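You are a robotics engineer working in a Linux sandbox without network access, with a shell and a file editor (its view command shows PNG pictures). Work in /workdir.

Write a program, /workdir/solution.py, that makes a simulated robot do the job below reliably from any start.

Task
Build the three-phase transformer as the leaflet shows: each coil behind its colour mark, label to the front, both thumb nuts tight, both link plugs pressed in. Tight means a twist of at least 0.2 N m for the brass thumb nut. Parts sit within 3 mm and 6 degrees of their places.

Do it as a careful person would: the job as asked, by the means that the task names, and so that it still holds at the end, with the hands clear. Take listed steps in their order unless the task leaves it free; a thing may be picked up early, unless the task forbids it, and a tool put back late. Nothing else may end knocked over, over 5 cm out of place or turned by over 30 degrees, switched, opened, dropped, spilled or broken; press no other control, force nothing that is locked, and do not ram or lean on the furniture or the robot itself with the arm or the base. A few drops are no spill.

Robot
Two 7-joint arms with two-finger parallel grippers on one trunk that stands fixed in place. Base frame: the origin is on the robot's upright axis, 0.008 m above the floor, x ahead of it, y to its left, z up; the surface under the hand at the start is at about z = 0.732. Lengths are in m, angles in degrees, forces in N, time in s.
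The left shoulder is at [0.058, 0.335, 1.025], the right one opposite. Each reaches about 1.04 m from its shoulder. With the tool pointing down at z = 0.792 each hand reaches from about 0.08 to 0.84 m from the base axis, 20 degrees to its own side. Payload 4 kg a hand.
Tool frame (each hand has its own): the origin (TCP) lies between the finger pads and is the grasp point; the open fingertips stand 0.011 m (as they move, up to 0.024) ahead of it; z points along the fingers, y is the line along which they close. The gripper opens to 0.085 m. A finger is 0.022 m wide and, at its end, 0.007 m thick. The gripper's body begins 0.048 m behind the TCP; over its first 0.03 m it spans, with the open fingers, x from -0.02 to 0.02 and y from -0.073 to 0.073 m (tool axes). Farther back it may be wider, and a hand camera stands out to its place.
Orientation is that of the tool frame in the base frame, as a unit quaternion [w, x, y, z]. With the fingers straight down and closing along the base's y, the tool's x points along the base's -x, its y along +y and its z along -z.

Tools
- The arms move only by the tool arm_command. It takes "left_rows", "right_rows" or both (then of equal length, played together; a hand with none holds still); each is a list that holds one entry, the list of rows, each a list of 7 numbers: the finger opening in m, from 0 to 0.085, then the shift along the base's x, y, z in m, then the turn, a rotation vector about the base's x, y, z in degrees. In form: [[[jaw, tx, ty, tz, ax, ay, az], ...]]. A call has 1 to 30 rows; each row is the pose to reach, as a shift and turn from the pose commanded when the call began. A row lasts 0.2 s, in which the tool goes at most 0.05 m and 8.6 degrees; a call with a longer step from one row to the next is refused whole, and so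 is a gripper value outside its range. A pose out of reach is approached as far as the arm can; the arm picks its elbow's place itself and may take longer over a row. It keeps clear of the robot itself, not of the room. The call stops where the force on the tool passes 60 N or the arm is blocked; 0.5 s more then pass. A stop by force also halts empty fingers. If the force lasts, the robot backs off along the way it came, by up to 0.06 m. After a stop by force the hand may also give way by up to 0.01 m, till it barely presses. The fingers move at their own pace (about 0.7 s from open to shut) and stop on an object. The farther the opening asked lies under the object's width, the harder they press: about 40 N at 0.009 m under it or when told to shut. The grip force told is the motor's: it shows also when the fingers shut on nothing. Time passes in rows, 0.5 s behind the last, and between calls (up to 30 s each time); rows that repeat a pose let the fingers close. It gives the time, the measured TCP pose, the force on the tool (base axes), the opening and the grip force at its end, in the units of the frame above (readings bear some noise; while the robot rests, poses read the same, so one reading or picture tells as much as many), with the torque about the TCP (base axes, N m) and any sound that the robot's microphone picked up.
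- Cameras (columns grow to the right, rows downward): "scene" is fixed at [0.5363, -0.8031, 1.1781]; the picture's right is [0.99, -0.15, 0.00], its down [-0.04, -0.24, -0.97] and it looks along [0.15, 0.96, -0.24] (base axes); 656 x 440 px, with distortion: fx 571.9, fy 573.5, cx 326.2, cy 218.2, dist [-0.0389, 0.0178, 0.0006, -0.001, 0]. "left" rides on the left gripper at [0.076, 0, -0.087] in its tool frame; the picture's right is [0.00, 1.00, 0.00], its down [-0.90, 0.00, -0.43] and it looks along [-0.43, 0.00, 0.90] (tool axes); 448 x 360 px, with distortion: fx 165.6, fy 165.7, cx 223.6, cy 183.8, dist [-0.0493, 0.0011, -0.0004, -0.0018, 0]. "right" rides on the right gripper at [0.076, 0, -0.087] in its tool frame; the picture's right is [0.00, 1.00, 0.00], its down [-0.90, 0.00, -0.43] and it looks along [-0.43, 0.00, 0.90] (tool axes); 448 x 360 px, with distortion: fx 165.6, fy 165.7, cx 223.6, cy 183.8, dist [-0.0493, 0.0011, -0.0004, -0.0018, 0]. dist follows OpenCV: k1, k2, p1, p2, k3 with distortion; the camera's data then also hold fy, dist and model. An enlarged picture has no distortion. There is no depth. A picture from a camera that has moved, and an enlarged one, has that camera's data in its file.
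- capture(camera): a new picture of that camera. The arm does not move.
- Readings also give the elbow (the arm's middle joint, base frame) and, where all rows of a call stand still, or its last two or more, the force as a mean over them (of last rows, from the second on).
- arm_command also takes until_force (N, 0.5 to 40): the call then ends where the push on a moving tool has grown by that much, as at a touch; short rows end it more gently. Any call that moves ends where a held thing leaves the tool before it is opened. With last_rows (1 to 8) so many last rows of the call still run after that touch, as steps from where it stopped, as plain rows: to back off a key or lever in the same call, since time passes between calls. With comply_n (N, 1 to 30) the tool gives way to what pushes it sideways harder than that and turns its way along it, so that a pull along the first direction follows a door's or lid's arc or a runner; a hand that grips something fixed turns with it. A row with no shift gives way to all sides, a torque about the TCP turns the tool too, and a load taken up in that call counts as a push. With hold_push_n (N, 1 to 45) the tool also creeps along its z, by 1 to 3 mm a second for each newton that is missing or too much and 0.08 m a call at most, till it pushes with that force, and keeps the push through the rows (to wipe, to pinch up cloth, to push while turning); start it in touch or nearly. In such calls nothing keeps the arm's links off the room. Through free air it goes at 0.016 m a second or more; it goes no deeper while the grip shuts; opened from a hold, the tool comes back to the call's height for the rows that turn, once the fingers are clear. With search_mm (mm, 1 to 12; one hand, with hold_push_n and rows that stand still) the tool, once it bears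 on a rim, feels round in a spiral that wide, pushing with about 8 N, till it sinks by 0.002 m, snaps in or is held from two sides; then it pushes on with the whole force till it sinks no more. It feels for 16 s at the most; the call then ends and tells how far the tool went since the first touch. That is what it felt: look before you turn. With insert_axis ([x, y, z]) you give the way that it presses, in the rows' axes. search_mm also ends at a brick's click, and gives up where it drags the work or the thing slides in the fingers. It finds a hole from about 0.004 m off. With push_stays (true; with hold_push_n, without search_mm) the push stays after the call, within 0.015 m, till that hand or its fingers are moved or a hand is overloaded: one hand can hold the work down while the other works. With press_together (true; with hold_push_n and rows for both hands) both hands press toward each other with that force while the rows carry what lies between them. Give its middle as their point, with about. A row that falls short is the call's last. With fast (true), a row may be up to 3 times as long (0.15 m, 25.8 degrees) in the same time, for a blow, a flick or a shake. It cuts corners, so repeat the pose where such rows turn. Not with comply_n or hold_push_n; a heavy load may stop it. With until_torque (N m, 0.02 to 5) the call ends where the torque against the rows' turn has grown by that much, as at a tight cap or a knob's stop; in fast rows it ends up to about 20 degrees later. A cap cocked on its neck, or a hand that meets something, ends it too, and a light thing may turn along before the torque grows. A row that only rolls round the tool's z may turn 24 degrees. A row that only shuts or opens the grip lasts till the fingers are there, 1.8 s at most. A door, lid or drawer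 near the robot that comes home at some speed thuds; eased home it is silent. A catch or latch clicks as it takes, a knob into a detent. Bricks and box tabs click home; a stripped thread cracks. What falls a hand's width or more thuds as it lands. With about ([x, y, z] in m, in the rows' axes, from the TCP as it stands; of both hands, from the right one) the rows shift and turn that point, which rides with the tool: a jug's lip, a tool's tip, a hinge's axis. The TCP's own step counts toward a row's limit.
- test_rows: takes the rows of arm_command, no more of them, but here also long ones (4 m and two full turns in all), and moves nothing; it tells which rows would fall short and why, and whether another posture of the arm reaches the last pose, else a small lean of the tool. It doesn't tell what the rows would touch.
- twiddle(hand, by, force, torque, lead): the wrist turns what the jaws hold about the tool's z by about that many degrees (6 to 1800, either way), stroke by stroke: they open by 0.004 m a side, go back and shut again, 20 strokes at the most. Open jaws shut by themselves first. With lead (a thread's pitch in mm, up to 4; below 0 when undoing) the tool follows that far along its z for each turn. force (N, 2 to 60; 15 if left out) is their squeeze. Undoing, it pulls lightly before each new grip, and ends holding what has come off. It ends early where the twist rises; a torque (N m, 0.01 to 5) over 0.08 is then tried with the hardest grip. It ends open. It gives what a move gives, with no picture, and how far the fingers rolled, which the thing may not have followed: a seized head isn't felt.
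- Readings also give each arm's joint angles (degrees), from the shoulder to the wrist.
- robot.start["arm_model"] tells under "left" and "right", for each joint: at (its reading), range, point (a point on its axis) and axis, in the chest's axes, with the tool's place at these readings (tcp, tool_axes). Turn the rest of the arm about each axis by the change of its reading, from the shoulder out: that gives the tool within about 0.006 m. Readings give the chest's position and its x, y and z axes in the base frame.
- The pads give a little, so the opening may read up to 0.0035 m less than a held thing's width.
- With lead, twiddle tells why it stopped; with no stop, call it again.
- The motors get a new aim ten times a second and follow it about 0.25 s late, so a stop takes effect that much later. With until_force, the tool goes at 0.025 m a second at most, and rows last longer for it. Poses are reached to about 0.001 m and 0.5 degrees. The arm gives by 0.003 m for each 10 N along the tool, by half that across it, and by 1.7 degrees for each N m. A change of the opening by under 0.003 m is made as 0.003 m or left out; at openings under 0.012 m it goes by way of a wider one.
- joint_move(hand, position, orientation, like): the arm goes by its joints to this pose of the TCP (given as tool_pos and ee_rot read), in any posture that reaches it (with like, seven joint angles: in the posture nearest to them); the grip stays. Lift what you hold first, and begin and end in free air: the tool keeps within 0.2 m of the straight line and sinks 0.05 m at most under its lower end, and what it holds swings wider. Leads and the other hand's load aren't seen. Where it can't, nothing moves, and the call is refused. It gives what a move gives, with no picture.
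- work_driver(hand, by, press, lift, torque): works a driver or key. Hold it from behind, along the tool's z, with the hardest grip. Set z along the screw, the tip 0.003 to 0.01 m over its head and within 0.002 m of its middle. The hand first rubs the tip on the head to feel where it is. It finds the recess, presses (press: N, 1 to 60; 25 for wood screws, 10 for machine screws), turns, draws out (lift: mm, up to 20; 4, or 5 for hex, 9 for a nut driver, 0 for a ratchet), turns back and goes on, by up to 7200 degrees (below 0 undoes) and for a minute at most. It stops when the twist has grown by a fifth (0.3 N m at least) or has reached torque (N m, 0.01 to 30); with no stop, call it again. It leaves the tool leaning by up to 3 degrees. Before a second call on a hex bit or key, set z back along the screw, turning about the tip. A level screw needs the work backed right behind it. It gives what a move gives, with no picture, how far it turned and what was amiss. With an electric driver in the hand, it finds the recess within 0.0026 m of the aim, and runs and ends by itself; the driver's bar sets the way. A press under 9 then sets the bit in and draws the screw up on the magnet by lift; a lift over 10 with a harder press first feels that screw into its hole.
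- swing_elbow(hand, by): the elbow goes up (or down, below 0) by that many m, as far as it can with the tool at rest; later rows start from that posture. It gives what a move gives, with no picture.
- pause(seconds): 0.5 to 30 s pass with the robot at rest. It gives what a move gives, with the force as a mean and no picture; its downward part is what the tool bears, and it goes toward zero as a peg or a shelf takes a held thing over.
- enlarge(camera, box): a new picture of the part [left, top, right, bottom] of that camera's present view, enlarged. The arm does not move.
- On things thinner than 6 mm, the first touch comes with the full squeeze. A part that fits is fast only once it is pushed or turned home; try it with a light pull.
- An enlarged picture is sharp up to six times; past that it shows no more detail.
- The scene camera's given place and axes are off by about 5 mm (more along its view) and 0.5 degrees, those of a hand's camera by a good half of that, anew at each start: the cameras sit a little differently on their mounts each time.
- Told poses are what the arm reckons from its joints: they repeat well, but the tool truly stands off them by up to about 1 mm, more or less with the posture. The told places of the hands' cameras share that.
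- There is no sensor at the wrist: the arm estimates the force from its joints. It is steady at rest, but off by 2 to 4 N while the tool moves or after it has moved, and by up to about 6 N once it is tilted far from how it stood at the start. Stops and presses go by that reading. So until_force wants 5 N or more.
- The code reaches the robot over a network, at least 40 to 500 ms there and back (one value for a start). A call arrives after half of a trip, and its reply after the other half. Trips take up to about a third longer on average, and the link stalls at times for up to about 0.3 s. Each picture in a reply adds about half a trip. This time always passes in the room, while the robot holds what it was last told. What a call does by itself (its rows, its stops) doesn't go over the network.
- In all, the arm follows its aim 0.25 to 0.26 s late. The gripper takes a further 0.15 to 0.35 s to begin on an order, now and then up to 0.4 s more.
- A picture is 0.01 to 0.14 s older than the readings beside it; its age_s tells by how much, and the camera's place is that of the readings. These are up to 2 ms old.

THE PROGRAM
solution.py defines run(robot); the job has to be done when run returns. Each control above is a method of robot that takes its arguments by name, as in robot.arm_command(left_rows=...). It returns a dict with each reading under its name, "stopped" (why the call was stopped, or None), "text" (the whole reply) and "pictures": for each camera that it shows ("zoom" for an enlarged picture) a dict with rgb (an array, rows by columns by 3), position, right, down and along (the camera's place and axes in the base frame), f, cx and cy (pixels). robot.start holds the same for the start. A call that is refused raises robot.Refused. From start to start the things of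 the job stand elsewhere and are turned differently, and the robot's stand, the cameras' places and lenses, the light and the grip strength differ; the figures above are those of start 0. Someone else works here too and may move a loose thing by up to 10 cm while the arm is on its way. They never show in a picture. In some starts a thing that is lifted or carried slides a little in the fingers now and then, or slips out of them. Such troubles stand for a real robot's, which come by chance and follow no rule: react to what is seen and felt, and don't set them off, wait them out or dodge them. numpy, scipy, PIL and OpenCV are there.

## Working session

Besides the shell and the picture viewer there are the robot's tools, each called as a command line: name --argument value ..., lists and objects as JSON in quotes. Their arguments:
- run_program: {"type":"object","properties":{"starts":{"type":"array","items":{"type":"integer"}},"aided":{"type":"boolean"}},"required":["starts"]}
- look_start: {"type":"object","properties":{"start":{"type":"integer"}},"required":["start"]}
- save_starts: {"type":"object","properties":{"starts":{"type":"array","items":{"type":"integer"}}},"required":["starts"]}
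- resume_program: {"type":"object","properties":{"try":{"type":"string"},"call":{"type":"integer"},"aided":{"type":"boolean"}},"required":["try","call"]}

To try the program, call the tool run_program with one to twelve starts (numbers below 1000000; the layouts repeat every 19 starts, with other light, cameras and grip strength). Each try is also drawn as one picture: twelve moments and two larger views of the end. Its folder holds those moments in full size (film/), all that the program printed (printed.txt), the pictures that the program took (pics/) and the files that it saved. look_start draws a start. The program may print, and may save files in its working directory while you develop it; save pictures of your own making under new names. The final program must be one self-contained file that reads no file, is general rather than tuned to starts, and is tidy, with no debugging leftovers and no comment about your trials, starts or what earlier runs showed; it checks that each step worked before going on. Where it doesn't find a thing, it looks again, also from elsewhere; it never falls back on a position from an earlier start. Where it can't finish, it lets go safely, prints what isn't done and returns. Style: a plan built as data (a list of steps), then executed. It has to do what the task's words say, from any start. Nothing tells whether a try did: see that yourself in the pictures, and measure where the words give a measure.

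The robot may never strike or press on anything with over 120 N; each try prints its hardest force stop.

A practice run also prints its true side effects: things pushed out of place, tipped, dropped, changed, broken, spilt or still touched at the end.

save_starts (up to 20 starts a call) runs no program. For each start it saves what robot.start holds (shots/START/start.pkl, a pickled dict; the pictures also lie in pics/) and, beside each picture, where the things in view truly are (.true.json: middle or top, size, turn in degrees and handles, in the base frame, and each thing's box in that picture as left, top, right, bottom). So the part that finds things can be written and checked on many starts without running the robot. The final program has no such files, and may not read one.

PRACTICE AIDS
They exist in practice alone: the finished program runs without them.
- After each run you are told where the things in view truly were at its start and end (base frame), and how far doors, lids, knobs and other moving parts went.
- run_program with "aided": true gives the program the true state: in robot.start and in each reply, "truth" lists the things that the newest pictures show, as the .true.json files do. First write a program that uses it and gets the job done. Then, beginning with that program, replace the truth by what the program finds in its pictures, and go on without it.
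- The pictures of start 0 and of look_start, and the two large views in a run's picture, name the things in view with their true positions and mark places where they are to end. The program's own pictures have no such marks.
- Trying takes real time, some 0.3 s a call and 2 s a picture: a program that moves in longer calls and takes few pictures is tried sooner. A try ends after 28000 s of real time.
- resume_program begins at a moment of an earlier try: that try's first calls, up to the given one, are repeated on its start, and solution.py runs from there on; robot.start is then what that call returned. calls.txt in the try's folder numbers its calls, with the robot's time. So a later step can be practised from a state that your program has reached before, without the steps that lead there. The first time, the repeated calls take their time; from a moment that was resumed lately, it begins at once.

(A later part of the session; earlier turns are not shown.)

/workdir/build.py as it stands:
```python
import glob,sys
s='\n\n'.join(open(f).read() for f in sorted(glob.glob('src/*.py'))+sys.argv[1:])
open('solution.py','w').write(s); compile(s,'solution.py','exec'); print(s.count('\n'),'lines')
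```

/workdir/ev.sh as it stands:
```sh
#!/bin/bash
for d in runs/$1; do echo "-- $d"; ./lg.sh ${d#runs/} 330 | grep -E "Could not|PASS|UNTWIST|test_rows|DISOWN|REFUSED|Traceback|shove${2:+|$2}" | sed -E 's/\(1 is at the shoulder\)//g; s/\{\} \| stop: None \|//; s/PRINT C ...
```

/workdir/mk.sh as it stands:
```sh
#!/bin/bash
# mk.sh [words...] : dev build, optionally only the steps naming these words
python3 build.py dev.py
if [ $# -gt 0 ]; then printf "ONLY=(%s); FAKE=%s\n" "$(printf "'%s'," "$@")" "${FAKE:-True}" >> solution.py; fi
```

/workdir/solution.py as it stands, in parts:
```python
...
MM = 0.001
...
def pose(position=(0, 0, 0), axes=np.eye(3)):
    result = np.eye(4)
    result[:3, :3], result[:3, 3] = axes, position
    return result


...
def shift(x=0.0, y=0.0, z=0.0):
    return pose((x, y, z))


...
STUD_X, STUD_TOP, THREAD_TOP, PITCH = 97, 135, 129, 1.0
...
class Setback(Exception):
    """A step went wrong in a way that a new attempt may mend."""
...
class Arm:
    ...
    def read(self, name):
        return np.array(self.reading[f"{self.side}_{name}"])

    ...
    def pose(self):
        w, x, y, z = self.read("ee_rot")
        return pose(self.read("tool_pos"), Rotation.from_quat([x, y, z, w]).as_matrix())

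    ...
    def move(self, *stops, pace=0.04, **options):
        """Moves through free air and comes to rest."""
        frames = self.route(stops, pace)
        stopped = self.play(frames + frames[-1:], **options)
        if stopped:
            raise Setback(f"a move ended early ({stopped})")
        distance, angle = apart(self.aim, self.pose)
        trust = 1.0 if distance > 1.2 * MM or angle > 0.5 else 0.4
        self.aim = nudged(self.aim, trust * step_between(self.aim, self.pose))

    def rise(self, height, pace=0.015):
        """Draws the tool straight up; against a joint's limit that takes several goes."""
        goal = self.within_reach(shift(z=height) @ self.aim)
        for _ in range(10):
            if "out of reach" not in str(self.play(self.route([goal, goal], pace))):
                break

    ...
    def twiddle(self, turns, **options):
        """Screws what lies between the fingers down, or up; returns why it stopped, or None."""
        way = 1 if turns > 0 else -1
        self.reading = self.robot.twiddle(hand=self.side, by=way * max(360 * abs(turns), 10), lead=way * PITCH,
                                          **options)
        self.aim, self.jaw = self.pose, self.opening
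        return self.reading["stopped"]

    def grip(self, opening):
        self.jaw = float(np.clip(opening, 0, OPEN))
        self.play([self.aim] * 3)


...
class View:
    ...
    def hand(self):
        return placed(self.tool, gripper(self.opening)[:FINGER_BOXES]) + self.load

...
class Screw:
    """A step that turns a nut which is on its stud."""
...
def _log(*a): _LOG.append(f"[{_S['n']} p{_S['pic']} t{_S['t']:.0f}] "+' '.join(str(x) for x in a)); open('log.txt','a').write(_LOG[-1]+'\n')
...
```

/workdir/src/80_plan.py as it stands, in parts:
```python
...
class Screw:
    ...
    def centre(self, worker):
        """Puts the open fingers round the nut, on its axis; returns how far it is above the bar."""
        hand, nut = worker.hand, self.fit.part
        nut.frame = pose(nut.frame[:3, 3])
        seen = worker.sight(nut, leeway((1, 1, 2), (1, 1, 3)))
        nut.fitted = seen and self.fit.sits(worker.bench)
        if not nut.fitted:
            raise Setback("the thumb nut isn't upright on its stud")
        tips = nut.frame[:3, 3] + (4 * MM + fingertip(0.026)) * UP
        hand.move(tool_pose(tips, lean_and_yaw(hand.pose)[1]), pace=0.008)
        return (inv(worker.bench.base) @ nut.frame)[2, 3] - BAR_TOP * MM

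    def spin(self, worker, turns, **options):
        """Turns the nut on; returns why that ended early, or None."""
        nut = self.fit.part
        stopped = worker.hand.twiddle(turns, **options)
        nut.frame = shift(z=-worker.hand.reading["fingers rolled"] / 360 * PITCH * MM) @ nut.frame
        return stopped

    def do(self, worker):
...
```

run_program --starts '[3993,3995,3999,4004,4007,4008]' --aided true

```text
start 3993: the program ran to its end; ended at 1120 s after 412 calls; force stops 0; side effects: none; picture: runs/062_start3993/film.png
truly, at the start (base frame, m): yellow coil middle [0.68, 0.32, 0.76], turned -101.0 degrees; green coil middle [0.639, 0.484, 0.76], turned 3.0 degrees; red coil middle [0.549, 0.434, 0.76], turned -65.0 degrees; iron yoke middle [0.512, 0.597, 0.746], turned -158.0 degrees; clamp bar middle [0.752, 0.317, 0.742], turned -90.0 degrees; brass thumb nut middle [0.685, 0.175, 0.742], turned -46.0 degrees; link plug middle [0.505, 0.029, 0.761], turned -89.0 degrees; brass thumb nut middle [0.7, 0.037, 0.742], turned -115.0 degrees; link plug middle [0.555, 0.03, 0.761], turned -89.0 degrees; green terminal block middle [0.497, -0.084, 0.749], turned -83.0 degrees; orange plug-in relay middle [0.498, -0.15, 0.755], turned -95.0 degrees; orange terminal block middle [0.569, -0.083, 0.749], turned -96.0 degrees; blue plug-in relay middle [0.57, -0.149, 0.755], turned -84.0 degrees; blue plug-in relay middle [0.499, -0.214, 0.755], turned -81.0 degrees; fuse cartridge middle [0.642, -0.084, 0.759], turned -89.0 degrees; orange plug-in relay middle [0.571, -0.213, 0.755], turned -99.0 degrees
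truly, at the end (base frame, m): yellow coil middle [0.571, 0.277, 0.798], turned -89.0 degrees; green coil middle [0.571, 0.215, 0.798], turned -89.0 degrees; red coil middle [0.573, 0.153, 0.798], turned -89.0 degrees; iron yoke middle [0.572, 0.214, 0.84], turned 91.0 degrees; clamp bar middle [0.572, 0.215, 0.85], turned -89.0 degrees; brass thumb nut middle [0.571, 0.312, 0.865], turned -149.0 degrees; link plug middle [0.502, 0.241, 0.771], turned 91.0 degrees; brass thumb nut middle [0.573, 0.118, 0.865], turned 47.0 degrees; link plug middle [0.502, 0.187, 0.771], turned -89.0 degrees; blue plug-in relay middle [0.499, -0.214, 0.755], turned -81.0 degrees
[412 p132 t1119] PRINT The transformer is built. | setbacks 0 real 1149

start 3995: the program ran to its end; ended at 1131 s after 433 calls; force stops 0; side effects: none; picture: runs/062_start3995/film.png
truly, at the start (base frame, m): yellow coil middle [0.648, 0.367, 0.769], turned -102.0 degrees; green coil middle [0.764, 0.365, 0.769], turned -118.0 degrees; red coil middle [0.421, 0.316, 0.769], turned -52.0 degrees; iron yoke middle [0.788, 0.461, 0.755], turned -152.0 degrees; clamp bar middle [0.712, 0.201, 0.751], turned -92.0 degrees; brass thumb nut middle [0.686, 0.057, 0.751], turned -96.0 degrees; link plug middle [0.529, -0.013, 0.77], turned -92.0 degrees; brass thumb nut middle [0.684, -0.012, 0.751], turned -98.0 degrees; link plug middle [0.606, -0.008, 0.755], turned 54.0 degrees; green terminal block middle [0.515, -0.125, 0.758], turned -86.0 degrees; orange plug-in relay middle [0.512, -0.191, 0.764], turned -98.0 degrees; orange terminal block middle [0.587, -0.128, 0.758], turned -99.0 degrees; blue plug-in relay middle [0.584, -0.194, 0.764], turned -87.0 degrees; blue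 plug-in relay middle [0.51, -0.255, 0.764], turned -84.0 degrees; fuse cartridge middle [0.66, -0.133, 0.768], turned -92.0 degrees; orange plug-in relay middle [0.582, -0.258, 0.764], turned -102.0 degrees
truly, at the end (base frame, m): yellow coil middle [0.609, 0.232, 0.807], turned -92.0 degrees; green coil middle [0.607, 0.17, 0.807], turned -92.0 degrees; red coil middle [0.605, 0.108, 0.807], turned -92.0 degrees; iron yoke middle [0.607, 0.169, 0.849], turned 88.0 degrees; clamp bar middle [0.608, 0.169, 0.859], turned -92.0 degrees; brass thumb nut middle [0.61, 0.266, 0.874], turned 78.0 degrees; link plug middle [0.538, 0.199, 0.78], turned 88.0 degrees; brass thumb nut middle [0.603, 0.073, 0.874], turned 83.0 degrees; link plug middle [0.536, 0.145, 0.78], turned 88.0 degrees; blue plug-in relay middle [0.51, -0.255, 0.764], turned -84.0 degrees; orange plug-in relay middle [0.582, -0.258, 0.764], turned -102.0 degrees; orange plug-in relay middle [0.512, -0.191, 0.764], turned -98.0 degrees
[433 p138 t1131] PRINT The transformer is built. | setbacks 0 real 1189

start 3999: the program ran to its end; ended at 1258 s after 442 calls; force stops 0; side effects: none; picture: runs/062_start3999/film.png
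truly, at the start (base frame, m): yellow coil middle [0.594, 0.419, 0.762], turned -78.0 degrees; green coil middle [0.722, 0.356, 0.762], turned -85.0 degrees; red coil middle [0.465, 0.379, 0.762], turned 40.0 degrees; iron yoke middle [0.699, 0.5, 0.748], turned 13.0 degrees; clamp bar middle [0.693, 0.144, 0.744], turned -91.0 degrees; brass thumb nut middle [0.64, -0.001, 0.744], turned -99.0 degrees; link plug middle [0.523, 0.016, 0.763], turned -89.0 degrees; brass thumb nut middle [0.746, 0.027, 0.744], turned -107.0 degrees; link plug middle [0.573, 0.017, 0.763], turned -89.0 degrees; green terminal block middle [0.515, -0.097, 0.751], turned -83.0 degrees; orange plug-in relay middle [0.516, -0.163, 0.757], turned -95.0 degrees; transformer base middle [0.57, 0.202, 0.804], turned -89.0 degrees; orange terminal block middle [0.587, -0.096, 0.751], turned -96.0 degrees; blue plug-in relay middle [0.517, -0.227, 0.757], turned -81.0 degrees; blue plug-in relay middle [0.588, -0.162, 0.757], turned -84.0 degrees; fuse cartridge middle [0.66, -0.097, 0.761], turned -89.0 degrees
truly, at the end (base frame, m): yellow coil middle [0.59, 0.263, 0.8], turned -89.0 degrees; green coil middle [0.591, 0.201, 0.8], turned -89.0 degrees; red coil middle [0.592, 0.14, 0.8], turned -89.0 degrees; iron yoke middle [0.591, 0.201, 0.842], turned -89.0 degrees; clamp bar middle [0.591, 0.202, 0.852], turned -89.0 degrees; brass thumb nut middle [0.589, 0.299, 0.867], turned 174.0 degrees; link plug middle [0.52, 0.228, 0.773], turned 91.0 degrees; brass thumb nut middle [0.592, 0.105, 0.867], turned 70.0 degrees; link plug middle [0.521, 0.174, 0.773], turned -89.0 degrees; green practice plug middle [0.135, 0.66, 0.742], turned 1.0 degrees; blue plug-in relay middle [0.517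, -0.227, 0.757], turned -81.0 degrees
[442 p140 t1258] PRINT The transformer is built. | setbacks 2 real 1249

start 4004: the program ran to its end; ended at 1284 s after 459 calls; force stops 0; side effects: none; picture: runs/062_start4004/film.png
truly, at the start (base frame, m): yellow coil middle [0.614, 0.623, 0.766], turned -75.0 degrees; green coil middle [0.687, 0.645, 0.766], turned -158.0 degrees; red coil middle [0.49, 0.573, 0.766], turned 12.0 degrees; iron yoke middle [0.613, 0.795, 0.752], turned -31.0 degrees; clamp bar middle [0.776, 0.5, 0.748], turned 110.0 degrees; brass thumb nut middle [0.752, 0.343, 0.748], turned -132.0 degrees; link plug middle [0.625, 0.217, 0.755], turned 69.0 degrees; brass thumb nut middle [0.767, 0.232, 0.748], turned -71.0 degrees; link plug middle [0.658, 0.24, 0.767], turned -80.0 degrees; orange plug-in relay middle [0.628, 0.054, 0.761], turned -86.0 degrees; transformer base middle [0.627, 0.423, 0.808], turned -80.0 degrees; green terminal block middle [0.617, 0.119, 0.755], turned -74.0 degrees; blue plug-in relay middle [0.639, -0.009, 0.761], turned -72.0 degrees; blue plug-in relay middle [0.699, 0.066, 0.761], turned -75.0 degrees; orange terminal block middle [0.688, 0.131, 0.755], turned -87.0 degrees
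truly, at the end (base frame, m): yellow coil middle [0.636, 0.488, 0.804], turned -81.0 degrees; green coil middle [0.647, 0.426, 0.804], turned -80.0 degrees; red coil middle [0.658, 0.365, 0.804], turned -81.0 degrees; iron yoke middle [0.647, 0.425, 0.846], turned -81.0 degrees; clamp bar middle [0.647, 0.426, 0.856], turned 99.0 degrees; brass thumb nut middle [0.63, 0.522, 0.871], turned 117.0 degrees; link plug middle [0.582, 0.388, 0.777], turned 100.0 degrees; brass thumb nut middle [0.663, 0.331, 0.871], turned 105.0 degrees; link plug middle [0.573, 0.441, 0.777], turned 100.0 degrees; transformer base middle [0.627, 0.423, 0.808], turned -80.0 degrees
[459 p149 t1284] PRINT The transformer is built. | setbacks 1 real 1296

start 4007: the program ran to its end; ended at 1159 s after 442 calls; force stops 0; side effects: none; picture: runs/062_start4007/film.png
truly, at the start (base frame, m): yellow coil middle [0.749, 0.332, 0.759], turned 164.0 degrees; green coil middle [0.86, 0.212, 0.759], turned -60.0 degrees; red coil middle [0.601, 0.32, 0.759], turned -144.0 degrees; iron yoke middle [0.731, 0.442, 0.745], turned 0.0 degrees; clamp bar middle [0.835, 0.021, 0.74], turned -99.0 degrees; brass thumb nut middle [0.723, -0.044, 0.741], turned -105.0 degrees; link plug middle [0.602, -0.045, 0.759], turned -101.0 degrees; brass thumb nut middle [0.746, -0.122, 0.741], turned -74.0 degrees; link plug middle [0.651, -0.055, 0.759], turned -101.0 degrees; green terminal block middle [0.572, -0.155, 0.748], turned -95.0 degrees; orange plug-in relay middle [0.559, -0.22, 0.753], turned -107.0 degrees; transformer base middle [0.685, 0.127, 0.8], turned -101.0 degrees; orange terminal block middle [0.642, -0.168, 0.748], turned -108.0 degrees; blue plug-in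 relay middle [0.548, -0.282, 0.753], turned -93.0 degrees; blue plug-in relay middle [0.63, -0.233, 0.753], turned -96.0 degrees; orange plug-in relay middle [0.618, -0.296, 0.753], turned -111.0 degrees
truly, at the end (base frame, m): yellow coil middle [0.717, 0.185, 0.797], turned -101.0 degrees; green coil middle [0.705, 0.123, 0.797], turned -101.0 degrees; red coil middle [0.694, 0.062, 0.797], turned -101.0 degrees; iron yoke middle [0.705, 0.123, 0.839], turned -101.0 degrees; clamp bar middle [0.706, 0.123, 0.848], turned -101.0 degrees; brass thumb nut middle [0.723, 0.219, 0.864], turned -103.0 degrees; link plug middle [0.631, 0.11, 0.77], turned 79.0 degrees; brass thumb nut middle [0.687, 0.028, 0.864], turned 103.0 degrees; link plug middle [0.641, 0.163, 0.77], turned -101.0 degrees; green practice plug middle [0.349, 0.663, 0.739], turned -11.0 degrees; blue plug-in relay middle [0.548, -0.282, 0.753], turned -93.0 degrees; orange plug-in relay middle [0.618, -0.296, 0.753], turned -111.0 degrees
[442 p141 t1159] PRINT The transformer is built. | setbacks 0 real 1163

start 4008: the program ran to its end; ended at 1085 s after 404 calls; force stops 0; side effects: none; picture: runs/062_start4008/film.png
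truly, at the start (base frame, m): yellow coil middle [0.561, 0.427, 0.759], turned -95.0 degrees; green coil middle [0.742, 0.39, 0.759], turned -74.0 degrees; red coil middle [0.407, 0.281, 0.759], turned -84.0 degrees; iron yoke middle [0.682, 0.266, 0.745], turned 95.0 degrees; clamp bar middle [0.754, 0.228, 0.74], turned -79.0 degrees; brass thumb nut middle [0.625, 0.012, 0.741], turned -82.0 degrees; link plug middle [0.501, 0.028, 0.742], turned -87.0 degrees; brass thumb nut middle [0.697, 0.03, 0.741], turned -104.0 degrees; link plug middle [0.575, 0.038, 0.759], turned -85.0 degrees; green terminal block middle [0.525, -0.079, 0.748], turned -79.0 degrees; orange plug-in relay middle [0.53, -0.145, 0.753], turned -91.0 degrees; orange terminal block middle [0.596, -0.073, 0.748], turned -92.0 degrees; blue plug-in relay middle [0.602, -0.139, 0.753], turned -80.0 degrees; blue plug-in relay middle [0.536, -0.209, 0.753], turned -77.0 degrees; orange plug-in relay middle [0.607, -0.203, 0.753], turned -95.0 degrees; fuse cartridge middle [0.669, -0.069, 0.758], turned -85.0 degrees
truly, at the end (base frame, m): yellow coil middle [0.575, 0.287, 0.797], turned -85.0 degrees; green coil middle [0.58, 0.224, 0.797], turned -85.0 degrees; red coil middle [0.585, 0.163, 0.797], turned -86.0 degrees; iron yoke middle [0.58, 0.224, 0.839], turned 94.0 degrees; clamp bar middle [0.58, 0.225, 0.848], turned -86.0 degrees; brass thumb nut middle [0.588, 0.127, 0.863], turned -25.0 degrees; link plug middle [0.512, 0.191, 0.77], turned 95.0 degrees; brass thumb nut middle [0.572, 0.321, 0.864], turned 148.0 degrees; link plug middle [0.508, 0.245, 0.769], turned -85.0 degrees; blue plug-in relay middle [0.536, -0.209, 0.753], turned -77.0 degrees
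[404 p135 t1085] PRINT The transformer is built. | setbacks 0 real 1168
```

```bash
cd /workdir && for d in runs/062_*; do echo "-- ${d#*start} torque $(grep -c 'twiddle.*torque asked' $d/log.txt) snaps $(grep PRESS $d/log.txt | grep -c '\*')"; grep -E "Could not|\] leg.*w 0.033|NONE|shove" $d/log.txt | sed -E 's/^\[[^]]*\]//; s/ +/ /g; s/a move ended early//; s/; the commanded.*//; s/\| put.*//' | cut -c1-130; done; ./mk.sh; cat >> solution.py <<'E'
LOOKS_ASIDE=(0.1,0.055)
_spin=Screw.spin; _hit=set()
def _s(s,w,turns,**k):
    r=_spin(s,w,turns,**k)
    if k and s.text.startswith('tighten') and s.text not in _hit:
        _hit.add(s.text); h=w.hand; _log('INJECT'); out=np.sign(s.fit.place[0])*w.bench.base[:3,0]*.025
        h.rise(.02); h.move(pose(out)@h.aim); h.grip(0); return 'the grip shut on nothing'
    return r
Screw.spin=_s
E
```

```text
-- 3993 torque 4 snaps 1
 leg left last tips [ 0. -0. 5.4] w 0.033 | pick lean 8 roll -88 tipped 8 
-- 3995 torque 4 snaps 2
 leg left last tips [0. 0. 7.5] w 0.033 | pick lean 0 roll -80 tipped 180 
-- 3999 torque 4 snaps 2
 PRINT Could not put the yellow coil on its limb: the yellow coil isn't seen under the fingers
 PRINT Could not put the yellow coil on its limb: the fingers met something on their way to the yellow coil
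 leg left last tips [0. 0. 9.6] w 0.033 | pick lean 0 roll -74 tipped 180 
-- 4004 torque 4 snaps 2
 PRINT Could not put the red coil on its limb: the red coil isn't seen under the fingers
 leg left last tips [ 0. -0. 5.4] w 0.033 | pick lean 4 roll -83 tipped 180 
-- 4007 torque 4 snaps 2
 leg right last tips [-23.1 -0. 13.4] w 0.033 | pick lean 34 roll 59 tipped 180 
-- 4008 torque 4 snaps 2
 leg left last tips [ 0. -0. 5.4] w 0.033 | pick lean 4 roll -70 tipped 180 
2220 lines
```

run_program --starts '[3999,4007]' --aided true

```text
start 3999: the program ran to its end; ended at 1278 s after 449 calls; force stops 0; side effects: none; picture: runs/063_start3999/film.png
truly, at the start (base frame, m): yellow coil middle [0.594, 0.419, 0.762], turned -78.0 degrees; green coil middle [0.722, 0.356, 0.762], turned -85.0 degrees; red coil middle [0.465, 0.379, 0.762], turned 40.0 degrees; iron yoke middle [0.699, 0.5, 0.748], turned 13.0 degrees; clamp bar middle [0.693, 0.144, 0.744], turned -91.0 degrees; brass thumb nut middle [0.64, -0.001, 0.744], turned -99.0 degrees; link plug middle [0.523, 0.016, 0.763], turned -89.0 degrees; brass thumb nut middle [0.746, 0.027, 0.744], turned -107.0 degrees; link plug middle [0.573, 0.017, 0.763], turned -89.0 degrees; green terminal block middle [0.515, -0.097, 0.751], turned -83.0 degrees; orange plug-in relay middle [0.516, -0.163, 0.757], turned -95.0 degrees; transformer base middle [0.57, 0.202, 0.804], turned -89.0 degrees; orange terminal block middle [0.587, -0.096, 0.751], turned -96.0 degrees; blue plug-in relay middle [0.517, -0.227, 0.757], turned -81.0 degrees; blue plug-in relay middle [0.588, -0.162, 0.757], turned -84.0 degrees; fuse cartridge middle [0.66, -0.097, 0.761], turned -89.0 degrees
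truly, at the end (base frame, m): yellow coil middle [0.589, 0.263, 0.8], turned -89.0 degrees; green coil middle [0.591, 0.201, 0.8], turned -89.0 degrees; red coil middle [0.592, 0.139, 0.8], turned -90.0 degrees; iron yoke middle [0.591, 0.201, 0.842], turned -89.0 degrees; clamp bar middle [0.591, 0.202, 0.852], turned -89.0 degrees; brass thumb nut middle [0.589, 0.299, 0.867], turned 58.0 degrees; link plug middle [0.521, 0.174, 0.773], turned 91.0 degrees; brass thumb nut middle [0.592, 0.105, 0.867], turned 87.0 degrees; link plug middle [0.52, 0.228, 0.773], turned -89.0 degrees; green practice plug middle [0.135, 0.66, 0.742], turned 1.0 degrees; blue plug-in relay middle [0.517, -0.227, 0.757], turned -81.0 degrees
[449 p135 t1278] PRINT The transformer is built. | setbacks 2 real 1261

start 4007: the program ran to its end; ended at 1454 s after 506 calls; force stops 0; side effects: none; picture: runs/063_start4007/film.png
truly, at the start (base frame, m): yellow coil middle [0.749, 0.332, 0.759], turned 164.0 degrees; green coil middle [0.86, 0.212, 0.759], turned -60.0 degrees; red coil middle [0.601, 0.32, 0.759], turned -144.0 degrees; iron yoke middle [0.731, 0.442, 0.745], turned 0.0 degrees; clamp bar middle [0.835, 0.021, 0.74], turned -99.0 degrees; brass thumb nut middle [0.723, -0.044, 0.741], turned -105.0 degrees; link plug middle [0.602, -0.045, 0.759], turned -101.0 degrees; brass thumb nut middle [0.746, -0.122, 0.741], turned -74.0 degrees; link plug middle [0.651, -0.055, 0.759], turned -101.0 degrees; green terminal block middle [0.572, -0.155, 0.748], turned -95.0 degrees; orange plug-in relay middle [0.559, -0.22, 0.753], turned -107.0 degrees; transformer base middle [0.685, 0.127, 0.8], turned -101.0 degrees; orange terminal block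 middle [0.642, -0.168, 0.748], turned -108.0 degrees; blue plug-in relay middle [0.548, -0.282, 0.753], turned -93.0 degrees; blue plug-in relay middle [0.63, -0.233, 0.753], turned -96.0 degrees; orange plug-in relay middle [0.618, -0.296, 0.753], turned -111.0 degrees
truly, at the end (base frame, m): yellow coil middle [0.717, 0.185, 0.797], turned -101.0 degrees; green coil middle [0.705, 0.123, 0.797], turned -101.0 degrees; red coil middle [0.694, 0.063, 0.797], turned -101.0 degrees; iron yoke middle [0.705, 0.123, 0.839], turned -101.0 degrees; clamp bar middle [0.706, 0.123, 0.848], turned -101.0 degrees; brass thumb nut middle [0.687, 0.028, 0.864], turned 55.0 degrees; link plug middle [0.641, 0.163, 0.77], turned 79.0 degrees; brass thumb nut middle [0.723, 0.219, 0.864], turned 41.0 degrees; link plug middle [0.631, 0.11, 0.77], turned -101.0 degrees; green practice plug middle [0.349, 0.663, 0.739], turned -11.0 degrees; blue plug-in relay middle [0.548, -0.282, 0.753], turned -93.0 degrees; orange plug-in relay middle [0.618, -0.296, 0.753], turned -111.0 degrees
[506 p159 t1454] PRINT The transformer is built. | setbacks 2 real 1538
```

```bash
cd /workdir && for d in runs/063_*; do echo "-- ${d#*start} torque $(grep -c 'twiddle.*torque asked' $d/log.txt) snaps $(grep PRESS $d/log.txt | grep -c '\*')"; grep -E "Could not|INJECT|nothing at|NONE|shove" $d/log.txt | sed -E 's/ p[0-9]+ t[0-9]+//; s/ +/ /g; s/a move ended early//; s/; the commanded.*//' | cut -c1-130; done
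```

```text
-- 3999 torque 5 snaps 2
[273] INJECT
[280] PRINT Could not tighten the right thumb nut: the thumb nut isn't upright on its stud
[306] INJECT
[308] PRINT Could not tighten the left thumb nut:  (out of reach: row 1 (row 1: joint 6, 7 at its end (1 is at the shoulder); shor
-- 4007 torque 5 snaps 2
[324] INJECT
[341] PRINT Could not tighten the right thumb nut: the thumb nut doesn't come tight on the bar
[361] INJECT
[374] PRINT Could not tighten the left thumb nut: the thumb nut isn't upright on its stud
```

```bash
cd /workdir && grep -E "PRESS|snap" runs/062_start3993/log.txt | sed -E 's/ +/ /g' | cut -c1-170; grep -h twiddle runs/05[3-8]*/log.txt runs/06[12]*/log.txt | sed -E 's/.* w ([-0-9.]+) .*/\1/' | sort -n | sed -n '1,3p;$p' | tr '\n' ' '; tail -9 solution.py > tmp/inject.py; python3 - <<'E'
p='src/80_plan.py'; s=open(p).read()
a=s[s.index("        nut = self.fit.part\n        stopped"):s.index("        return stopped\n")]
s=s.replace(a,'''        hand, nut = worker.hand, self.fit.part
        stopped = hand.twiddle(turns, **options)
        nut.frame = shift(z=-hand.reading["fingers rolled"] / 360 * PITCH * MM) @ nut.frame
        if hand.opening < 0.02:
            raise Setback("the fingers have come off the thumb nut")
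''')
open(p,'w').write(s)
E
./mk.sh; grep -v LOOKS_ASIDE tmp/inject.py >> solution.py; tail -9 solution.py | head -3
```

```text
[367 p121 t1030] arm_command {} | stop: None | {'heard': 'snap'} [501. 241. 791.4] F [-4.1, 0.4, 20.1] M [0.25, 0.07, 0.27] w 0.0309 51.0
[370 p121 t1034] PRESS grip 12(5,0.2)>5.8 21(6,0.2)>4.9 23(4,0.1)>0.5* 27(3,0.1)>0.5 31(3,0.1)>0.5 -1(3,0.3)>0.5
[401 p131 t1102] arm_command {'until_force': 15} | stop: row 4 (left hand): TOUCH | {'heard': 'snap'} [492.8 186.9 789.2] F [-0.5, 1.3, 2.4] M [-0.09, -0.05, -0.03] w 0.0
[405 p131 t1108] PRESS grip 12(4,0.2)>0.1 16(4,0.2)>-0.0 23(5,0.3)>-0.0 -0(1,0.2)>0.1
0.0 0.0376 0.038 0.0397 2222 lines
Arm.press=_p
_spin=Screw.spin; _hit=set()
def _s(s,w,turns,**k):
```

run_program --starts '[4007]' --aided true

```text
start 4007: the program ran to its end; ended at 1234 s after 459 calls; force stops 0; side effects: none; picture: runs/064_start4007/film.png
truly, at the start (base frame, m): yellow coil middle [0.749, 0.332, 0.759], turned 164.0 degrees; green coil middle [0.86, 0.212, 0.759], turned -60.0 degrees; red coil middle [0.601, 0.32, 0.759], turned -144.0 degrees; iron yoke middle [0.731, 0.442, 0.745], turned 0.0 degrees; clamp bar middle [0.835, 0.021, 0.74], turned -99.0 degrees; brass thumb nut middle [0.723, -0.044, 0.741], turned -105.0 degrees; link plug middle [0.602, -0.045, 0.759], turned -101.0 degrees; brass thumb nut middle [0.746, -0.122, 0.741], turned -74.0 degrees; link plug middle [0.651, -0.055, 0.759], turned -101.0 degrees; green terminal block middle [0.572, -0.155, 0.748], turned -95.0 degrees; orange plug-in relay middle [0.559, -0.22, 0.753], turned -107.0 degrees; transformer base middle [0.685, 0.127, 0.8], turned -101.0 degrees; orange terminal block middle [0.642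, -0.168, 0.748], turned -108.0 degrees; blue plug-in relay middle [0.548, -0.282, 0.753], turned -93.0 degrees; blue plug-in relay middle [0.63, -0.233, 0.753], turned -96.0 degrees; orange plug-in relay middle [0.618, -0.296, 0.753], turned -111.0 degrees
truly, at the end (base frame, m): yellow coil middle [0.717, 0.185, 0.797], turned -101.0 degrees; green coil middle [0.705, 0.123, 0.797], turned -101.0 degrees; red coil middle [0.694, 0.063, 0.797], turned -100.0 degrees; iron yoke middle [0.705, 0.123, 0.839], turned -101.0 degrees; clamp bar middle [0.706, 0.123, 0.848], turned -101.0 degrees; brass thumb nut middle [0.723, 0.219, 0.864], turned -96.0 degrees; link plug middle [0.641, 0.163, 0.77], turned 79.0 degrees; brass thumb nut middle [0.687, 0.028, 0.864], turned -148.0 degrees; link plug middle [0.631, 0.11, 0.77], turned -101.0 degrees; green practice plug middle [0.349, 0.663, 0.739], turned -11.0 degrees; blue plug-in relay middle [0.548, -0.282, 0.753], turned -93.0 degrees; orange plug-in relay middle [0.618, -0.296, 0.753], turned -111.0 degrees
[459 p140 t1234] PRINT The transformer is built. | setbacks 2 real 1254
```

```bash
cd /workdir && for d in runs/064_*; do echo "-- ${d#*start} torque $(grep -c 'twiddle.*torque asked' $d/log.txt)"; grep -E "Could not|INJECT|nothing at|NONE|shove" $d/log.txt | sed -E 's/ p[0-9]+ t[0-9]+//; s/ +/ /g; s/a move ended early//; s/; the commanded.*//' | cut -c1-130; done; python3 build.py; awk 'length>120' solution.py | wc -l; grep -c -E "truth|_log|open\(|INJECT" solution.py; cp solution.py final_v8.py; cp -r src src_v8; diff final_v7.py solution.py | grep -c '^[<>]'
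```

```text
-- 4007 torque 6
[302] INJECT
[306] PRINT Could not tighten the right thumb nut: the thumb nut isn't upright on its stud
[332] INJECT
[338] PRINT Could not tighten the left thumb nut: the fingers have come off the thumb nut
2114 lines
0
0
41
```

```bash
cd /workdir && python3 build.py && cmp solution.py final_v8.py && echo same && awk 'length>120' solution.py | wc -l; grep -c -E "truth|_log|open\(|INJECT" solution.py; tail -8 solution.py
```

```text
2114 lines
same
0
0


def run(robot):
    worker, plan, troubles = Worker(robot), make_plan(), (Setback, robot.Refused, ValueError, cv2.error)
    while plan and carry_out(worker, plan[0], troubles):
        plan.pop(0)
    carry_out(worker, Look("take the hands clear", Worker.withdraw), troubles)
    print("Not done: " + "; ".join(step.text for step in plan) if plan else "The transformer is built.")
```

run_program --starts '[5016,5017,5018,5019,5020,5021,5022,5023,5024,5025]'

```text
start 5016: the program ran to its end; ended at 1296 s after 470 calls; force stops 0; side effects: none; picture: runs/065_start5016/film.png
truly, at the start (base frame, m): yellow coil middle [0.697, 0.554, 0.757], turned -66.0 degrees; green coil middle [0.857, 0.495, 0.757], turned -74.0 degrees; red coil middle [0.524, 0.408, 0.757], turned -92.0 degrees; iron yoke middle [0.634, 0.616, 0.743], turned 14.0 degrees; clamp bar middle [0.695, 0.733, 0.738], turned -168.0 degrees; brass thumb nut middle [0.834, 0.241, 0.739], turned -91.0 degrees; link plug middle [0.714, 0.175, 0.745], turned 113.0 degrees; brass thumb nut middle [0.796, 0.144, 0.739], turned -116.0 degrees; link plug middle [0.744, 0.188, 0.757], turned -78.0 degrees; green practice plug middle [0.189, 0.733, 0.737], turned 12.0 degrees; green terminal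 block middle [0.709, 0.065, 0.746], turned -72.0 degrees; orange plug-in relay middle [0.723, 0.0, 0.751], turned -84.0 degrees; blue plug-in relay middle [0.737, -0.063, 0.751], turned -70.0 degrees
truly, at the end (base frame, m): yellow coil middle [0.713, 0.434, 0.795], turned -78.0 degrees; green coil middle [0.725, 0.372, 0.795], turned -78.0 degrees; red coil middle [0.739, 0.312, 0.795], turned -78.0 degrees; iron yoke middle [0.726, 0.372, 0.837], turned -78.0 degrees; clamp bar middle [0.726, 0.373, 0.846], turned 102.0 degrees; brass thumb nut middle [0.705, 0.468, 0.862], turned 22.0 degrees; link plug middle [0.662, 0.332, 0.767], turned 102.0 degrees; brass thumb nut middle [0.745, 0.278, 0.861], turned 95.0 degrees; link plug middle [0.651, 0.384, 0.767], turned 102.0 degrees; green practice plug middle [0.189, 0.733, 0.737], turned 12.0 degrees
The transformer is built.

start 5017: the program ran to its end; ended at 1052 s after 392 calls; force stops 0; side effects: none; picture: runs/065_start5017/film.png
truly, at the start (base frame, m): yellow coil middle [0.565, 0.49, 0.759], turned -94.0 degrees; green coil middle [0.657, 0.499, 0.759], turned -124.0 degrees; red coil middle [0.456, 0.418, 0.759], turned -103.0 degrees; iron yoke middle [0.577, 0.649, 0.745], turned 105.0 degrees; clamp bar middle [0.708, 0.245, 0.741], turned -95.0 degrees; brass thumb nut middle [0.618, 0.068, 0.741], turned 151.0 degrees; link plug middle [0.513, 0.058, 0.76], turned -87.0 degrees; brass thumb nut middle [0.715, 0.044, 0.741], turned -89.0 degrees; link plug middle [0.563, 0.061, 0.76], turned -87.0 degrees; transformer base middle [0.552, 0.246, 0.801], turned -87.0 degrees; blue plug-in relay middle [0.517, -0.185, 0.754], turned -79.0 degrees; orange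 plug-in relay middle [0.588, -0.181, 0.754], turned -97.0 degrees
truly, at the end (base frame, m): yellow coil middle [0.569, 0.309, 0.797], turned -87.0 degrees; green coil middle [0.573, 0.247, 0.797], turned -87.0 degrees; red coil middle [0.576, 0.184, 0.797], turned -87.0 degrees; iron yoke middle [0.573, 0.246, 0.839], turned -87.0 degrees; clamp bar middle [0.573, 0.246, 0.849], turned -87.0 degrees; brass thumb nut middle [0.567, 0.344, 0.864], turned -77.0 degrees; link plug middle [0.501, 0.269, 0.77], turned 93.0 degrees; brass thumb nut middle [0.578, 0.15, 0.864], turned 178.0 degrees; link plug middle [0.504, 0.216, 0.77], turned -87.0 degrees; transformer base middle [0.552, 0.246, 0.801], turned -87.0 degrees; green practice plug middle [0.098, 0.685, 0.74], turned 3.0 degrees
The transformer is built.

start 5018: the program ran to its end; ended at 1181 s after 415 calls; force stops 0; side effects: none; picture: runs/065_start5018/film.png
truly, at the start (base frame, m): yellow coil middle [0.639, 0.477, 0.761], turned 94.0 degrees; green coil middle [0.733, 0.428, 0.761], turned -131.0 degrees; red coil middle [0.549, 0.483, 0.761], turned -109.0 degrees; iron yoke middle [0.658, 0.592, 0.747], turned -33.0 degrees; clamp bar middle [0.73, 0.236, 0.742], turned -110.0 degrees; brass thumb nut middle [0.633, 0.072, 0.743], turned -95.0 degrees; link plug middle [0.535, 0.077, 0.761], turned -90.0 degrees; brass thumb nut middle [0.73, 0.045, 0.743], turned -76.0 degrees; link plug middle [0.585, 0.077, 0.761], turned -90.0 degrees; green terminal block middle [0.524, -0.036, 0.75], turned -84.0 degrees; orange plug-in relay middle [0.524, -0.102, 0.755], turned -96.0 degrees; blue plug-in relay middle [0.523, -0.166, 0.755], turned -82.0 degrees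; orange terminal block middle [0.596, -0.036, 0.75], turned -97.0 degrees; blue plug-in relay middle [0.596, -0.102, 0.755], turned -85.0 degrees; orange plug-in relay middle [0.595, -0.166, 0.755], turned -100.0 degrees; fuse cartridge middle [0.669, -0.039, 0.76], turned -90.0 degrees
truly, at the end (base frame, m): yellow coil middle [0.607, 0.324, 0.799], turned -91.0 degrees; green coil middle [0.607, 0.262, 0.799], turned -90.0 degrees; red coil middle [0.605, 0.2, 0.799], turned -91.0 degrees; iron yoke middle [0.607, 0.261, 0.841], turned -91.0 degrees; clamp bar middle [0.607, 0.262, 0.85], turned 89.0 degrees; brass thumb nut middle [0.606, 0.165, 0.865], turned -77.0 degrees; link plug middle [0.537, 0.289, 0.771], turned 90.0 degrees; brass thumb nut middle [0.607, 0.359, 0.866], turned 76.0 degrees; link plug middle [0.536, 0.235, 0.771], turned -90.0 degrees; green practice plug middle [0.161, 0.729, 0.741], turned 0.0 degrees; transformer base middle [0.586, 0.262, 0.802], turned -90.0 degrees
Could not put the green coil on its limb: the green coil isn't seen under the fingers
The transformer is built.

start 5019: the program ran to its end; ended at 1119 s after 391 calls; force stops 0; side effects: none; picture: runs/065_start5019/film.png
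truly, at the start (base frame, m): yellow coil middle [0.68, 0.32, 0.765], turned -101.0 degrees; green coil middle [0.639, 0.484, 0.765], turned 3.0 degrees; red coil middle [0.549, 0.434, 0.765], turned -65.0 degrees; iron yoke middle [0.512, 0.597, 0.751], turned -158.0 degrees; clamp bar middle [0.752, 0.317, 0.746], turned -90.0 degrees; brass thumb nut middle [0.685, 0.175, 0.747], turned -46.0 degrees; link plug middle [0.505, 0.029, 0.765], turned -89.0 degrees; brass thumb nut middle [0.7, 0.037, 0.747], turned -115.0 degrees; link plug middle [0.555, 0.03, 0.765], turned -89.0 degrees; green terminal block middle [0.497, -0.084, 0.754], turned -83.0 degrees; orange plug-in relay middle [0.498, -0.15, 0.759], turned -95.0 degrees; orange terminal block middle [0.569, -0.083, 0.754], turned -96.0 degrees; blue plug-in relay middle [0.57, -0.149, 0.759], turned -84.0 degrees; blue plug-in relay middle [0.499, -0.214, 0.759], turned -81.0 degrees; fuse cartridge middle [0.642, -0.084, 0.764], turned -89.0 degrees; orange plug-in relay middle [0.571, -0.213, 0.759], turned -99.0 degrees
truly, at the end (base frame, m): yellow coil middle [0.572, 0.278, 0.803], turned -89.0 degrees; green coil middle [0.572, 0.215, 0.803], turned -89.0 degrees; red coil middle [0.574, 0.153, 0.803], turned -89.0 degrees; iron yoke middle [0.572, 0.214, 0.845], turned 91.0 degrees; clamp bar middle [0.573, 0.215, 0.854], turned -89.0 degrees; brass thumb nut middle [0.57, 0.312, 0.87], turned -143.0 degrees; link plug middle [0.502, 0.187, 0.775], turned 91.0 degrees; brass thumb nut middle [0.573, 0.118, 0.869], turned 65.0 degrees; link plug middle [0.502, 0.241, 0.775], turned -89.0 degrees; blue plug-in relay middle [0.499, -0.214, 0.759], turned -81.0 degrees
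The transformer is built.

start 5020: the program ran to its end; ended at 1190 s after 408 calls; force stops 0; side effects: none; picture: runs/065_start5020/film.png
truly, at the start (base frame, m): yellow coil middle [0.568, 0.449, 0.769], turned -78.0 degrees; green coil middle [0.648, 0.486, 0.769], turned -143.0 degrees; red coil middle [0.41, 0.31, 0.769], turned -75.0 degrees; iron yoke middle [0.511, 0.577, 0.755], turned -137.0 degrees; clamp bar middle [0.722, 0.287, 0.751], turned -90.0 degrees; brass thumb nut middle [0.753, 0.115, 0.751], turned -179.0 degrees; link plug middle [0.532, 0.07, 0.77], turned -84.0 degrees; brass thumb nut middle [0.641, 0.04, 0.751], turned -77.0 degrees; link plug middle [0.582, 0.075, 0.77], turned -84.0 degrees; green terminal block middle [0.534, -0.044, 0.758], turned -78.0 degrees; orange plug-in relay middle [0.542, -0.109, 0.764], turned -90.0 degrees; transformer base middle [0.562, 0.259, 0.811], turned -84.0 degrees; blue plug-in relay middle [0.549, -0.173, 0.764], turned -76.0 degrees; orange terminal block middle [0.606, -0.036, 0.758], turned -91.0 degrees; blue plug-in relay middle [0.613, -0.101, 0.764], turned -79.0 degrees; orange plug-in relay middle [0.62, -0.165, 0.764], turned -94.0 degrees
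truly, at the end (base frame, m): yellow coil middle [0.575, 0.323, 0.807], turned -84.0 degrees; green coil middle [0.582, 0.262, 0.807], turned -84.0 degrees; red coil middle [0.588, 0.2, 0.807], turned -84.0 degrees; iron yoke middle [0.582, 0.261, 0.849], turned 96.0 degrees; clamp bar middle [0.582, 0.261, 0.859], turned -84.0 degrees; brass thumb nut middle [0.571, 0.358, 0.874], turned 75.0 degrees; link plug middle [0.515, 0.227, 0.78], turned 96.0 degrees; brass thumb nut middle [0.592, 0.165, 0.874], turned 89.0 degrees; link plug middle [0.509, 0.281, 0.78], turned -84.0 degrees; transformer base middle [0.562, 0.259, 0.811], turned -84.0 degrees
Could not put the green coil on its limb: the green coil isn't seen under the fingers
The transformer is built.

start 5021: the program ran to its end; ended at 1525 s after 520 calls; force stops 0; side effects: none; picture: runs/065_start5021/film.png
truly, at the start (base frame, m): yellow coil middle [0.652, 0.468, 0.775], turned -102.0 degrees; green coil middle [0.768, 0.465, 0.775], turned -118.0 degrees; red coil middle [0.425, 0.416, 0.775], turned -52.0 degrees; iron yoke middle [0.792, 0.562, 0.761], turned -152.0 degrees; clamp bar middle [0.716, 0.302, 0.756], turned -92.0 degrees; brass thumb nut middle [0.69, 0.157, 0.757], turned -96.0 degrees; link plug middle [0.533, 0.088, 0.775], turned -92.0 degrees; brass thumb nut middle [0.688, 0.088, 0.757], turned -98.0 degrees; link plug middle [0.61, 0.092, 0.761], turned 54.0 degrees; green terminal block middle [0.519, -0.025, 0.764], turned -86.0 degrees; orange plug-in relay middle [0.516, -0.091, 0.769], turned -98.0 degrees; transformer base middle [0.59, 0.27, 0.816], turned -92.0 degrees; blue plug-in relay middle [0.514, -0.155, 0.769], turned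 -84.0 degrees; orange terminal block middle [0.591, -0.028, 0.764], turned -99.0 degrees; blue plug-in relay middle [0.588, -0.094, 0.769], turned -87.0 degrees; orange plug-in relay middle [0.586, -0.158, 0.769], turned -102.0 degrees
truly, at the end (base frame, m): yellow coil middle [0.612, 0.332, 0.813], turned -92.0 degrees; green coil middle [0.611, 0.27, 0.813], turned -92.0 degrees; red coil middle [0.609, 0.208, 0.813], turned -92.0 degrees; iron yoke middle [0.611, 0.269, 0.855], turned -92.0 degrees; clamp bar middle [0.611, 0.27, 0.864], turned -93.0 degrees; brass thumb nut middle [0.614, 0.367, 0.88], turned 69.0 degrees; link plug middle [0.542, 0.299, 0.785], turned 88.0 degrees; brass thumb nut middle [0.607, 0.173, 0.88], turned 50.0 degrees; link plug middle [0.539, 0.245, 0.785], turned 88.0 degrees; transformer base middle [0.59, 0.27, 0.816], turned -92.0 degrees
Could not lay the yoke on the limbs: the iron yoke isn't seen under the fingers
Could not lay the yoke on the limbs: a move ended early (stopped in row 6 (left hand): the held thing left the tool; the commanded pose is now the measured one)
Could not lay the yoke on the limbs: a move ended early (stopped in row 4 (left hand): the held thing left the tool; the commanded pose is now the measured one)
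Could not lay the yoke on the limbs: a move ended early (stopped in row 21 (right hand): the held thing left the tool; the commanded pose is now the measured one)
Could not lay the yoke on the limbs: a move ended early (stopped in row 8 (left hand): the held thing left the tool; the commanded pose is now the measured one)
The transformer is built.

start 5022: the program ran to its end; ended at 1190 s after 426 calls; force stops 0; side effects: none; picture: runs/065_start5022/film.png
truly, at the start (base frame, m): yellow coil middle [0.608, 0.406, 0.775], turned -88.0 degrees; green coil middle [0.748, 0.409, 0.775], turned -119.0 degrees; red coil middle [0.468, 0.422, 0.775], turned -86.0 degrees; iron yoke middle [0.387, 0.371, 0.761], turned 83.0 degrees; clamp bar middle [0.742, 0.209, 0.756], turned 63.0 degrees; brass thumb nut middle [0.64, 0.067, 0.757], turned -79.0 degrees; link plug middle [0.535, 0.027, 0.775], turned -88.0 degrees; brass thumb nut middle [0.622, -0.029, 0.757], turned -63.0 degrees; link plug middle [0.585, 0.028, 0.775], turned -88.0 degrees; green terminal block middle [0.529, -0.087, 0.764], turned -82.0 degrees; transformer base middle [0.58, 0.213, 0.816], turned -88.0 degrees; orange plug-in relay middle [0.531, -0.153, 0.769], turned -94.0 degrees; orange terminal block middle [0.601, -0.085, 0.764], turned -95.0 degrees; blue plug-in relay middle [0.532, -0.217, 0.769], turned -80.0 degrees; blue plug-in relay middle [0.603, -0.151, 0.769], turned -83.0 degrees; fuse cartridge middle [0.674, -0.084, 0.774], turned -88.0 degrees
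truly, at the end (base frame, m): yellow coil middle [0.597, 0.276, 0.813], turned -88.0 degrees; green coil middle [0.599, 0.213, 0.813], turned -88.0 degrees; red coil middle [0.602, 0.151, 0.813], turned -88.0 degrees; iron yoke middle [0.6, 0.214, 0.855], turned 92.0 degrees; clamp bar middle [0.6, 0.214, 0.864], turned -88.0 degrees; brass thumb nut middle [0.597, 0.311, 0.88], turned 60.0 degrees; link plug middle [0.529, 0.239, 0.785], turned 92.0 degrees; brass thumb nut middle [0.603, 0.117, 0.88], turned 154.0 degrees; link plug middle [0.531, 0.185, 0.786], turned 92.0 degrees; green practice plug middle [0.137, 0.665, 0.755], turned 2.0 degrees; blue plug-in relay middle [0.532, -0.217, 0.769], turned -80.0 degrees
Could not lay the yoke on the limbs: the fingers met something on their way to the iron yoke
The transformer is built.

start 5023: the program ran to its end; ended at 1372 s after 513 calls; force stops 0; side effects: none; picture: runs/065_start5023/film.png
truly, at the start (base frame, m): yellow coil middle [0.587, 0.477, 0.764], turned -91.0 degrees; green coil middle [0.721, 0.458, 0.764], turned -67.0 degrees; red coil middle [0.432, 0.358, 0.764], turned -94.0 degrees; iron yoke middle [0.746, 0.562, 0.75], turned -168.0 degrees; clamp bar middle [0.707, 0.229, 0.745], turned 99.0 degrees; brass thumb nut middle [0.661, 0.105, 0.746], turned -104.0 degrees; link plug middle [0.532, 0.072, 0.764], turned -85.0 degrees; brass thumb nut middle [0.742, 0.088, 0.746], turned -97.0 degrees; link plug middle [0.611, 0.073, 0.749], turned 1.0 degrees; green terminal block middle [0.532, -0.041, 0.753], turned -79.0 degrees; transformer base middle [0.566, 0.261, 0.805], turned -85.0 degrees; orange plug-in relay middle [0.538, -0.107, 0.758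], turned -91.0 degrees; orange terminal block middle [0.604, -0.035, 0.753], turned -92.0 degrees; blue plug-in relay middle [0.543, -0.171, 0.758], turned -77.0 degrees; blue plug-in relay middle [0.609, -0.101, 0.758], turned -80.0 degrees; orange plug-in relay middle [0.615, -0.164, 0.758], turned -95.0 degrees
truly, at the end (base frame, m): yellow coil middle [0.581, 0.325, 0.802], turned -85.0 degrees; green coil middle [0.586, 0.263, 0.802], turned -85.0 degrees; red coil middle [0.591, 0.201, 0.802], turned -85.0 degrees; iron yoke middle [0.586, 0.263, 0.844], turned 95.0 degrees; clamp bar middle [0.586, 0.263, 0.853], turned 95.0 degrees; brass thumb nut middle [0.594, 0.166, 0.869], turned 24.0 degrees; link plug middle [0.513, 0.283, 0.774], turned 95.0 degrees; brass thumb nut middle [0.577, 0.359, 0.869], turned 169.0 degrees; link plug middle [0.518, 0.229, 0.774], turned 95.0 degrees; transformer base middle [0.566, 0.261, 0.805], turned -85.0 degrees; green practice plug middle [0.098, 0.686, 0.744], turned 5.0 degrees
Could not put the red coil on its limb: the red coil isn't seen under the fingers
The transformer is built.

start 5024: the program ran to its end; ended at 1182 s after 422 calls; force stops 0; side effects: none; picture: runs/065_start5024/film.png
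truly, at the start (base frame, m): yellow coil middle [0.602, 0.557, 0.763], turned -79.0 degrees; green coil middle [0.744, 0.531, 0.763], turned -71.0 degrees; red coil middle [0.515, 0.518, 0.763], turned -102.0 degrees; iron yoke middle [0.443, 0.657, 0.749], turned 159.0 degrees; clamp bar middle [0.719, 0.365, 0.744], turned 93.0 degrees; brass thumb nut middle [0.741, 0.199, 0.745], turned -116.0 degrees; link plug middle [0.584, 0.144, 0.763], turned -80.0 degrees; brass thumb nut middle [0.815, 0.175, 0.745], turned -47.0 degrees; link plug middle [0.633, 0.153, 0.763], turned -80.0 degrees; transformer base middle [0.601, 0.335, 0.804], turned -80.0 degrees
truly, at the end (base frame, m): yellow coil middle [0.61, 0.4, 0.801], turned -80.0 degrees; green coil middle [0.621, 0.338, 0.801], turned -80.0 degrees; red coil middle [0.631, 0.278, 0.801], turned -80.0 degrees; iron yoke middle [0.621, 0.338, 0.843], turned 100.0 degrees; clamp bar middle [0.621, 0.338, 0.852], turned 100.0 degrees; brass thumb nut middle [0.604, 0.434, 0.868], turned 24.0 degrees; link plug middle [0.557, 0.299, 0.774], turned 100.0 degrees; brass thumb nut middle [0.638, 0.243, 0.868], turned 130.0 degrees; link plug middle [0.547, 0.352, 0.774], turned -80.0 degrees; transformer base middle [0.601, 0.335, 0.804], turned -80.0 degrees
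The transformer is built.

start 5025: the program ran to its end; ended at 1100 s after 400 calls; force stops 0; side effects: none; picture: runs/065_start5025/film.png
truly, at the start (base frame, m): yellow coil middle [0.594, 0.419, 0.764], turned -78.0 degrees; green coil middle [0.722, 0.356, 0.764], turned -85.0 degrees; red coil middle [0.465, 0.379, 0.764], turned 40.0 degrees; iron yoke middle [0.699, 0.5, 0.75], turned 13.0 degrees; clamp bar middle [0.693, 0.144, 0.745], turned -91.0 degrees; brass thumb nut middle [0.64, -0.001, 0.746], turned -99.0 degrees; link plug middle [0.523, 0.016, 0.764], turned -89.0 degrees; brass thumb nut middle [0.746, 0.027, 0.746], turned -107.0 degrees; link plug middle [0.573, 0.017, 0.764], turned -89.0 degrees; green terminal block middle [0.515, -0.097, 0.753], turned -83.0 degrees; orange plug-in relay middle [0.516, -0.163, 0.758], turned -95.0 degrees; orange terminal block middle [0.587, -0.096, 0.753], turned -96.0 degrees; blue plug-in relay middle [0.588, -0.162, 0.758], turned -84.0 degrees; blue plug-in relay middle [0.517, -0.227, 0.758], turned -81.0 degrees; fuse cartridge middle [0.66, -0.097, 0.763], turned -89.0 degrees; orange plug-in relay middle [0.589, -0.226, 0.758], turned -99.0 degrees
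truly, at the end (base frame, m): yellow coil middle [0.589, 0.264, 0.802], turned -89.0 degrees; green coil middle [0.591, 0.202, 0.802], turned -89.0 degrees; red coil middle [0.592, 0.14, 0.802], turned -90.0 degrees; iron yoke middle [0.591, 0.202, 0.844], turned -89.0 degrees; clamp bar middle [0.591, 0.202, 0.853], turned -89.0 degrees; brass thumb nut middle [0.589, 0.299, 0.869], turned 168.0 degrees; link plug middle [0.52, 0.228, 0.774], turned 91.0 degrees; brass thumb nut middle [0.592, 0.105, 0.868], turned -58.0 degrees; link plug middle [0.521, 0.174, 0.774], turned -89.0 degrees; blue plug-in relay middle [0.517, -0.227, 0.758], turned -81.0 degrees
The transformer is built.
```

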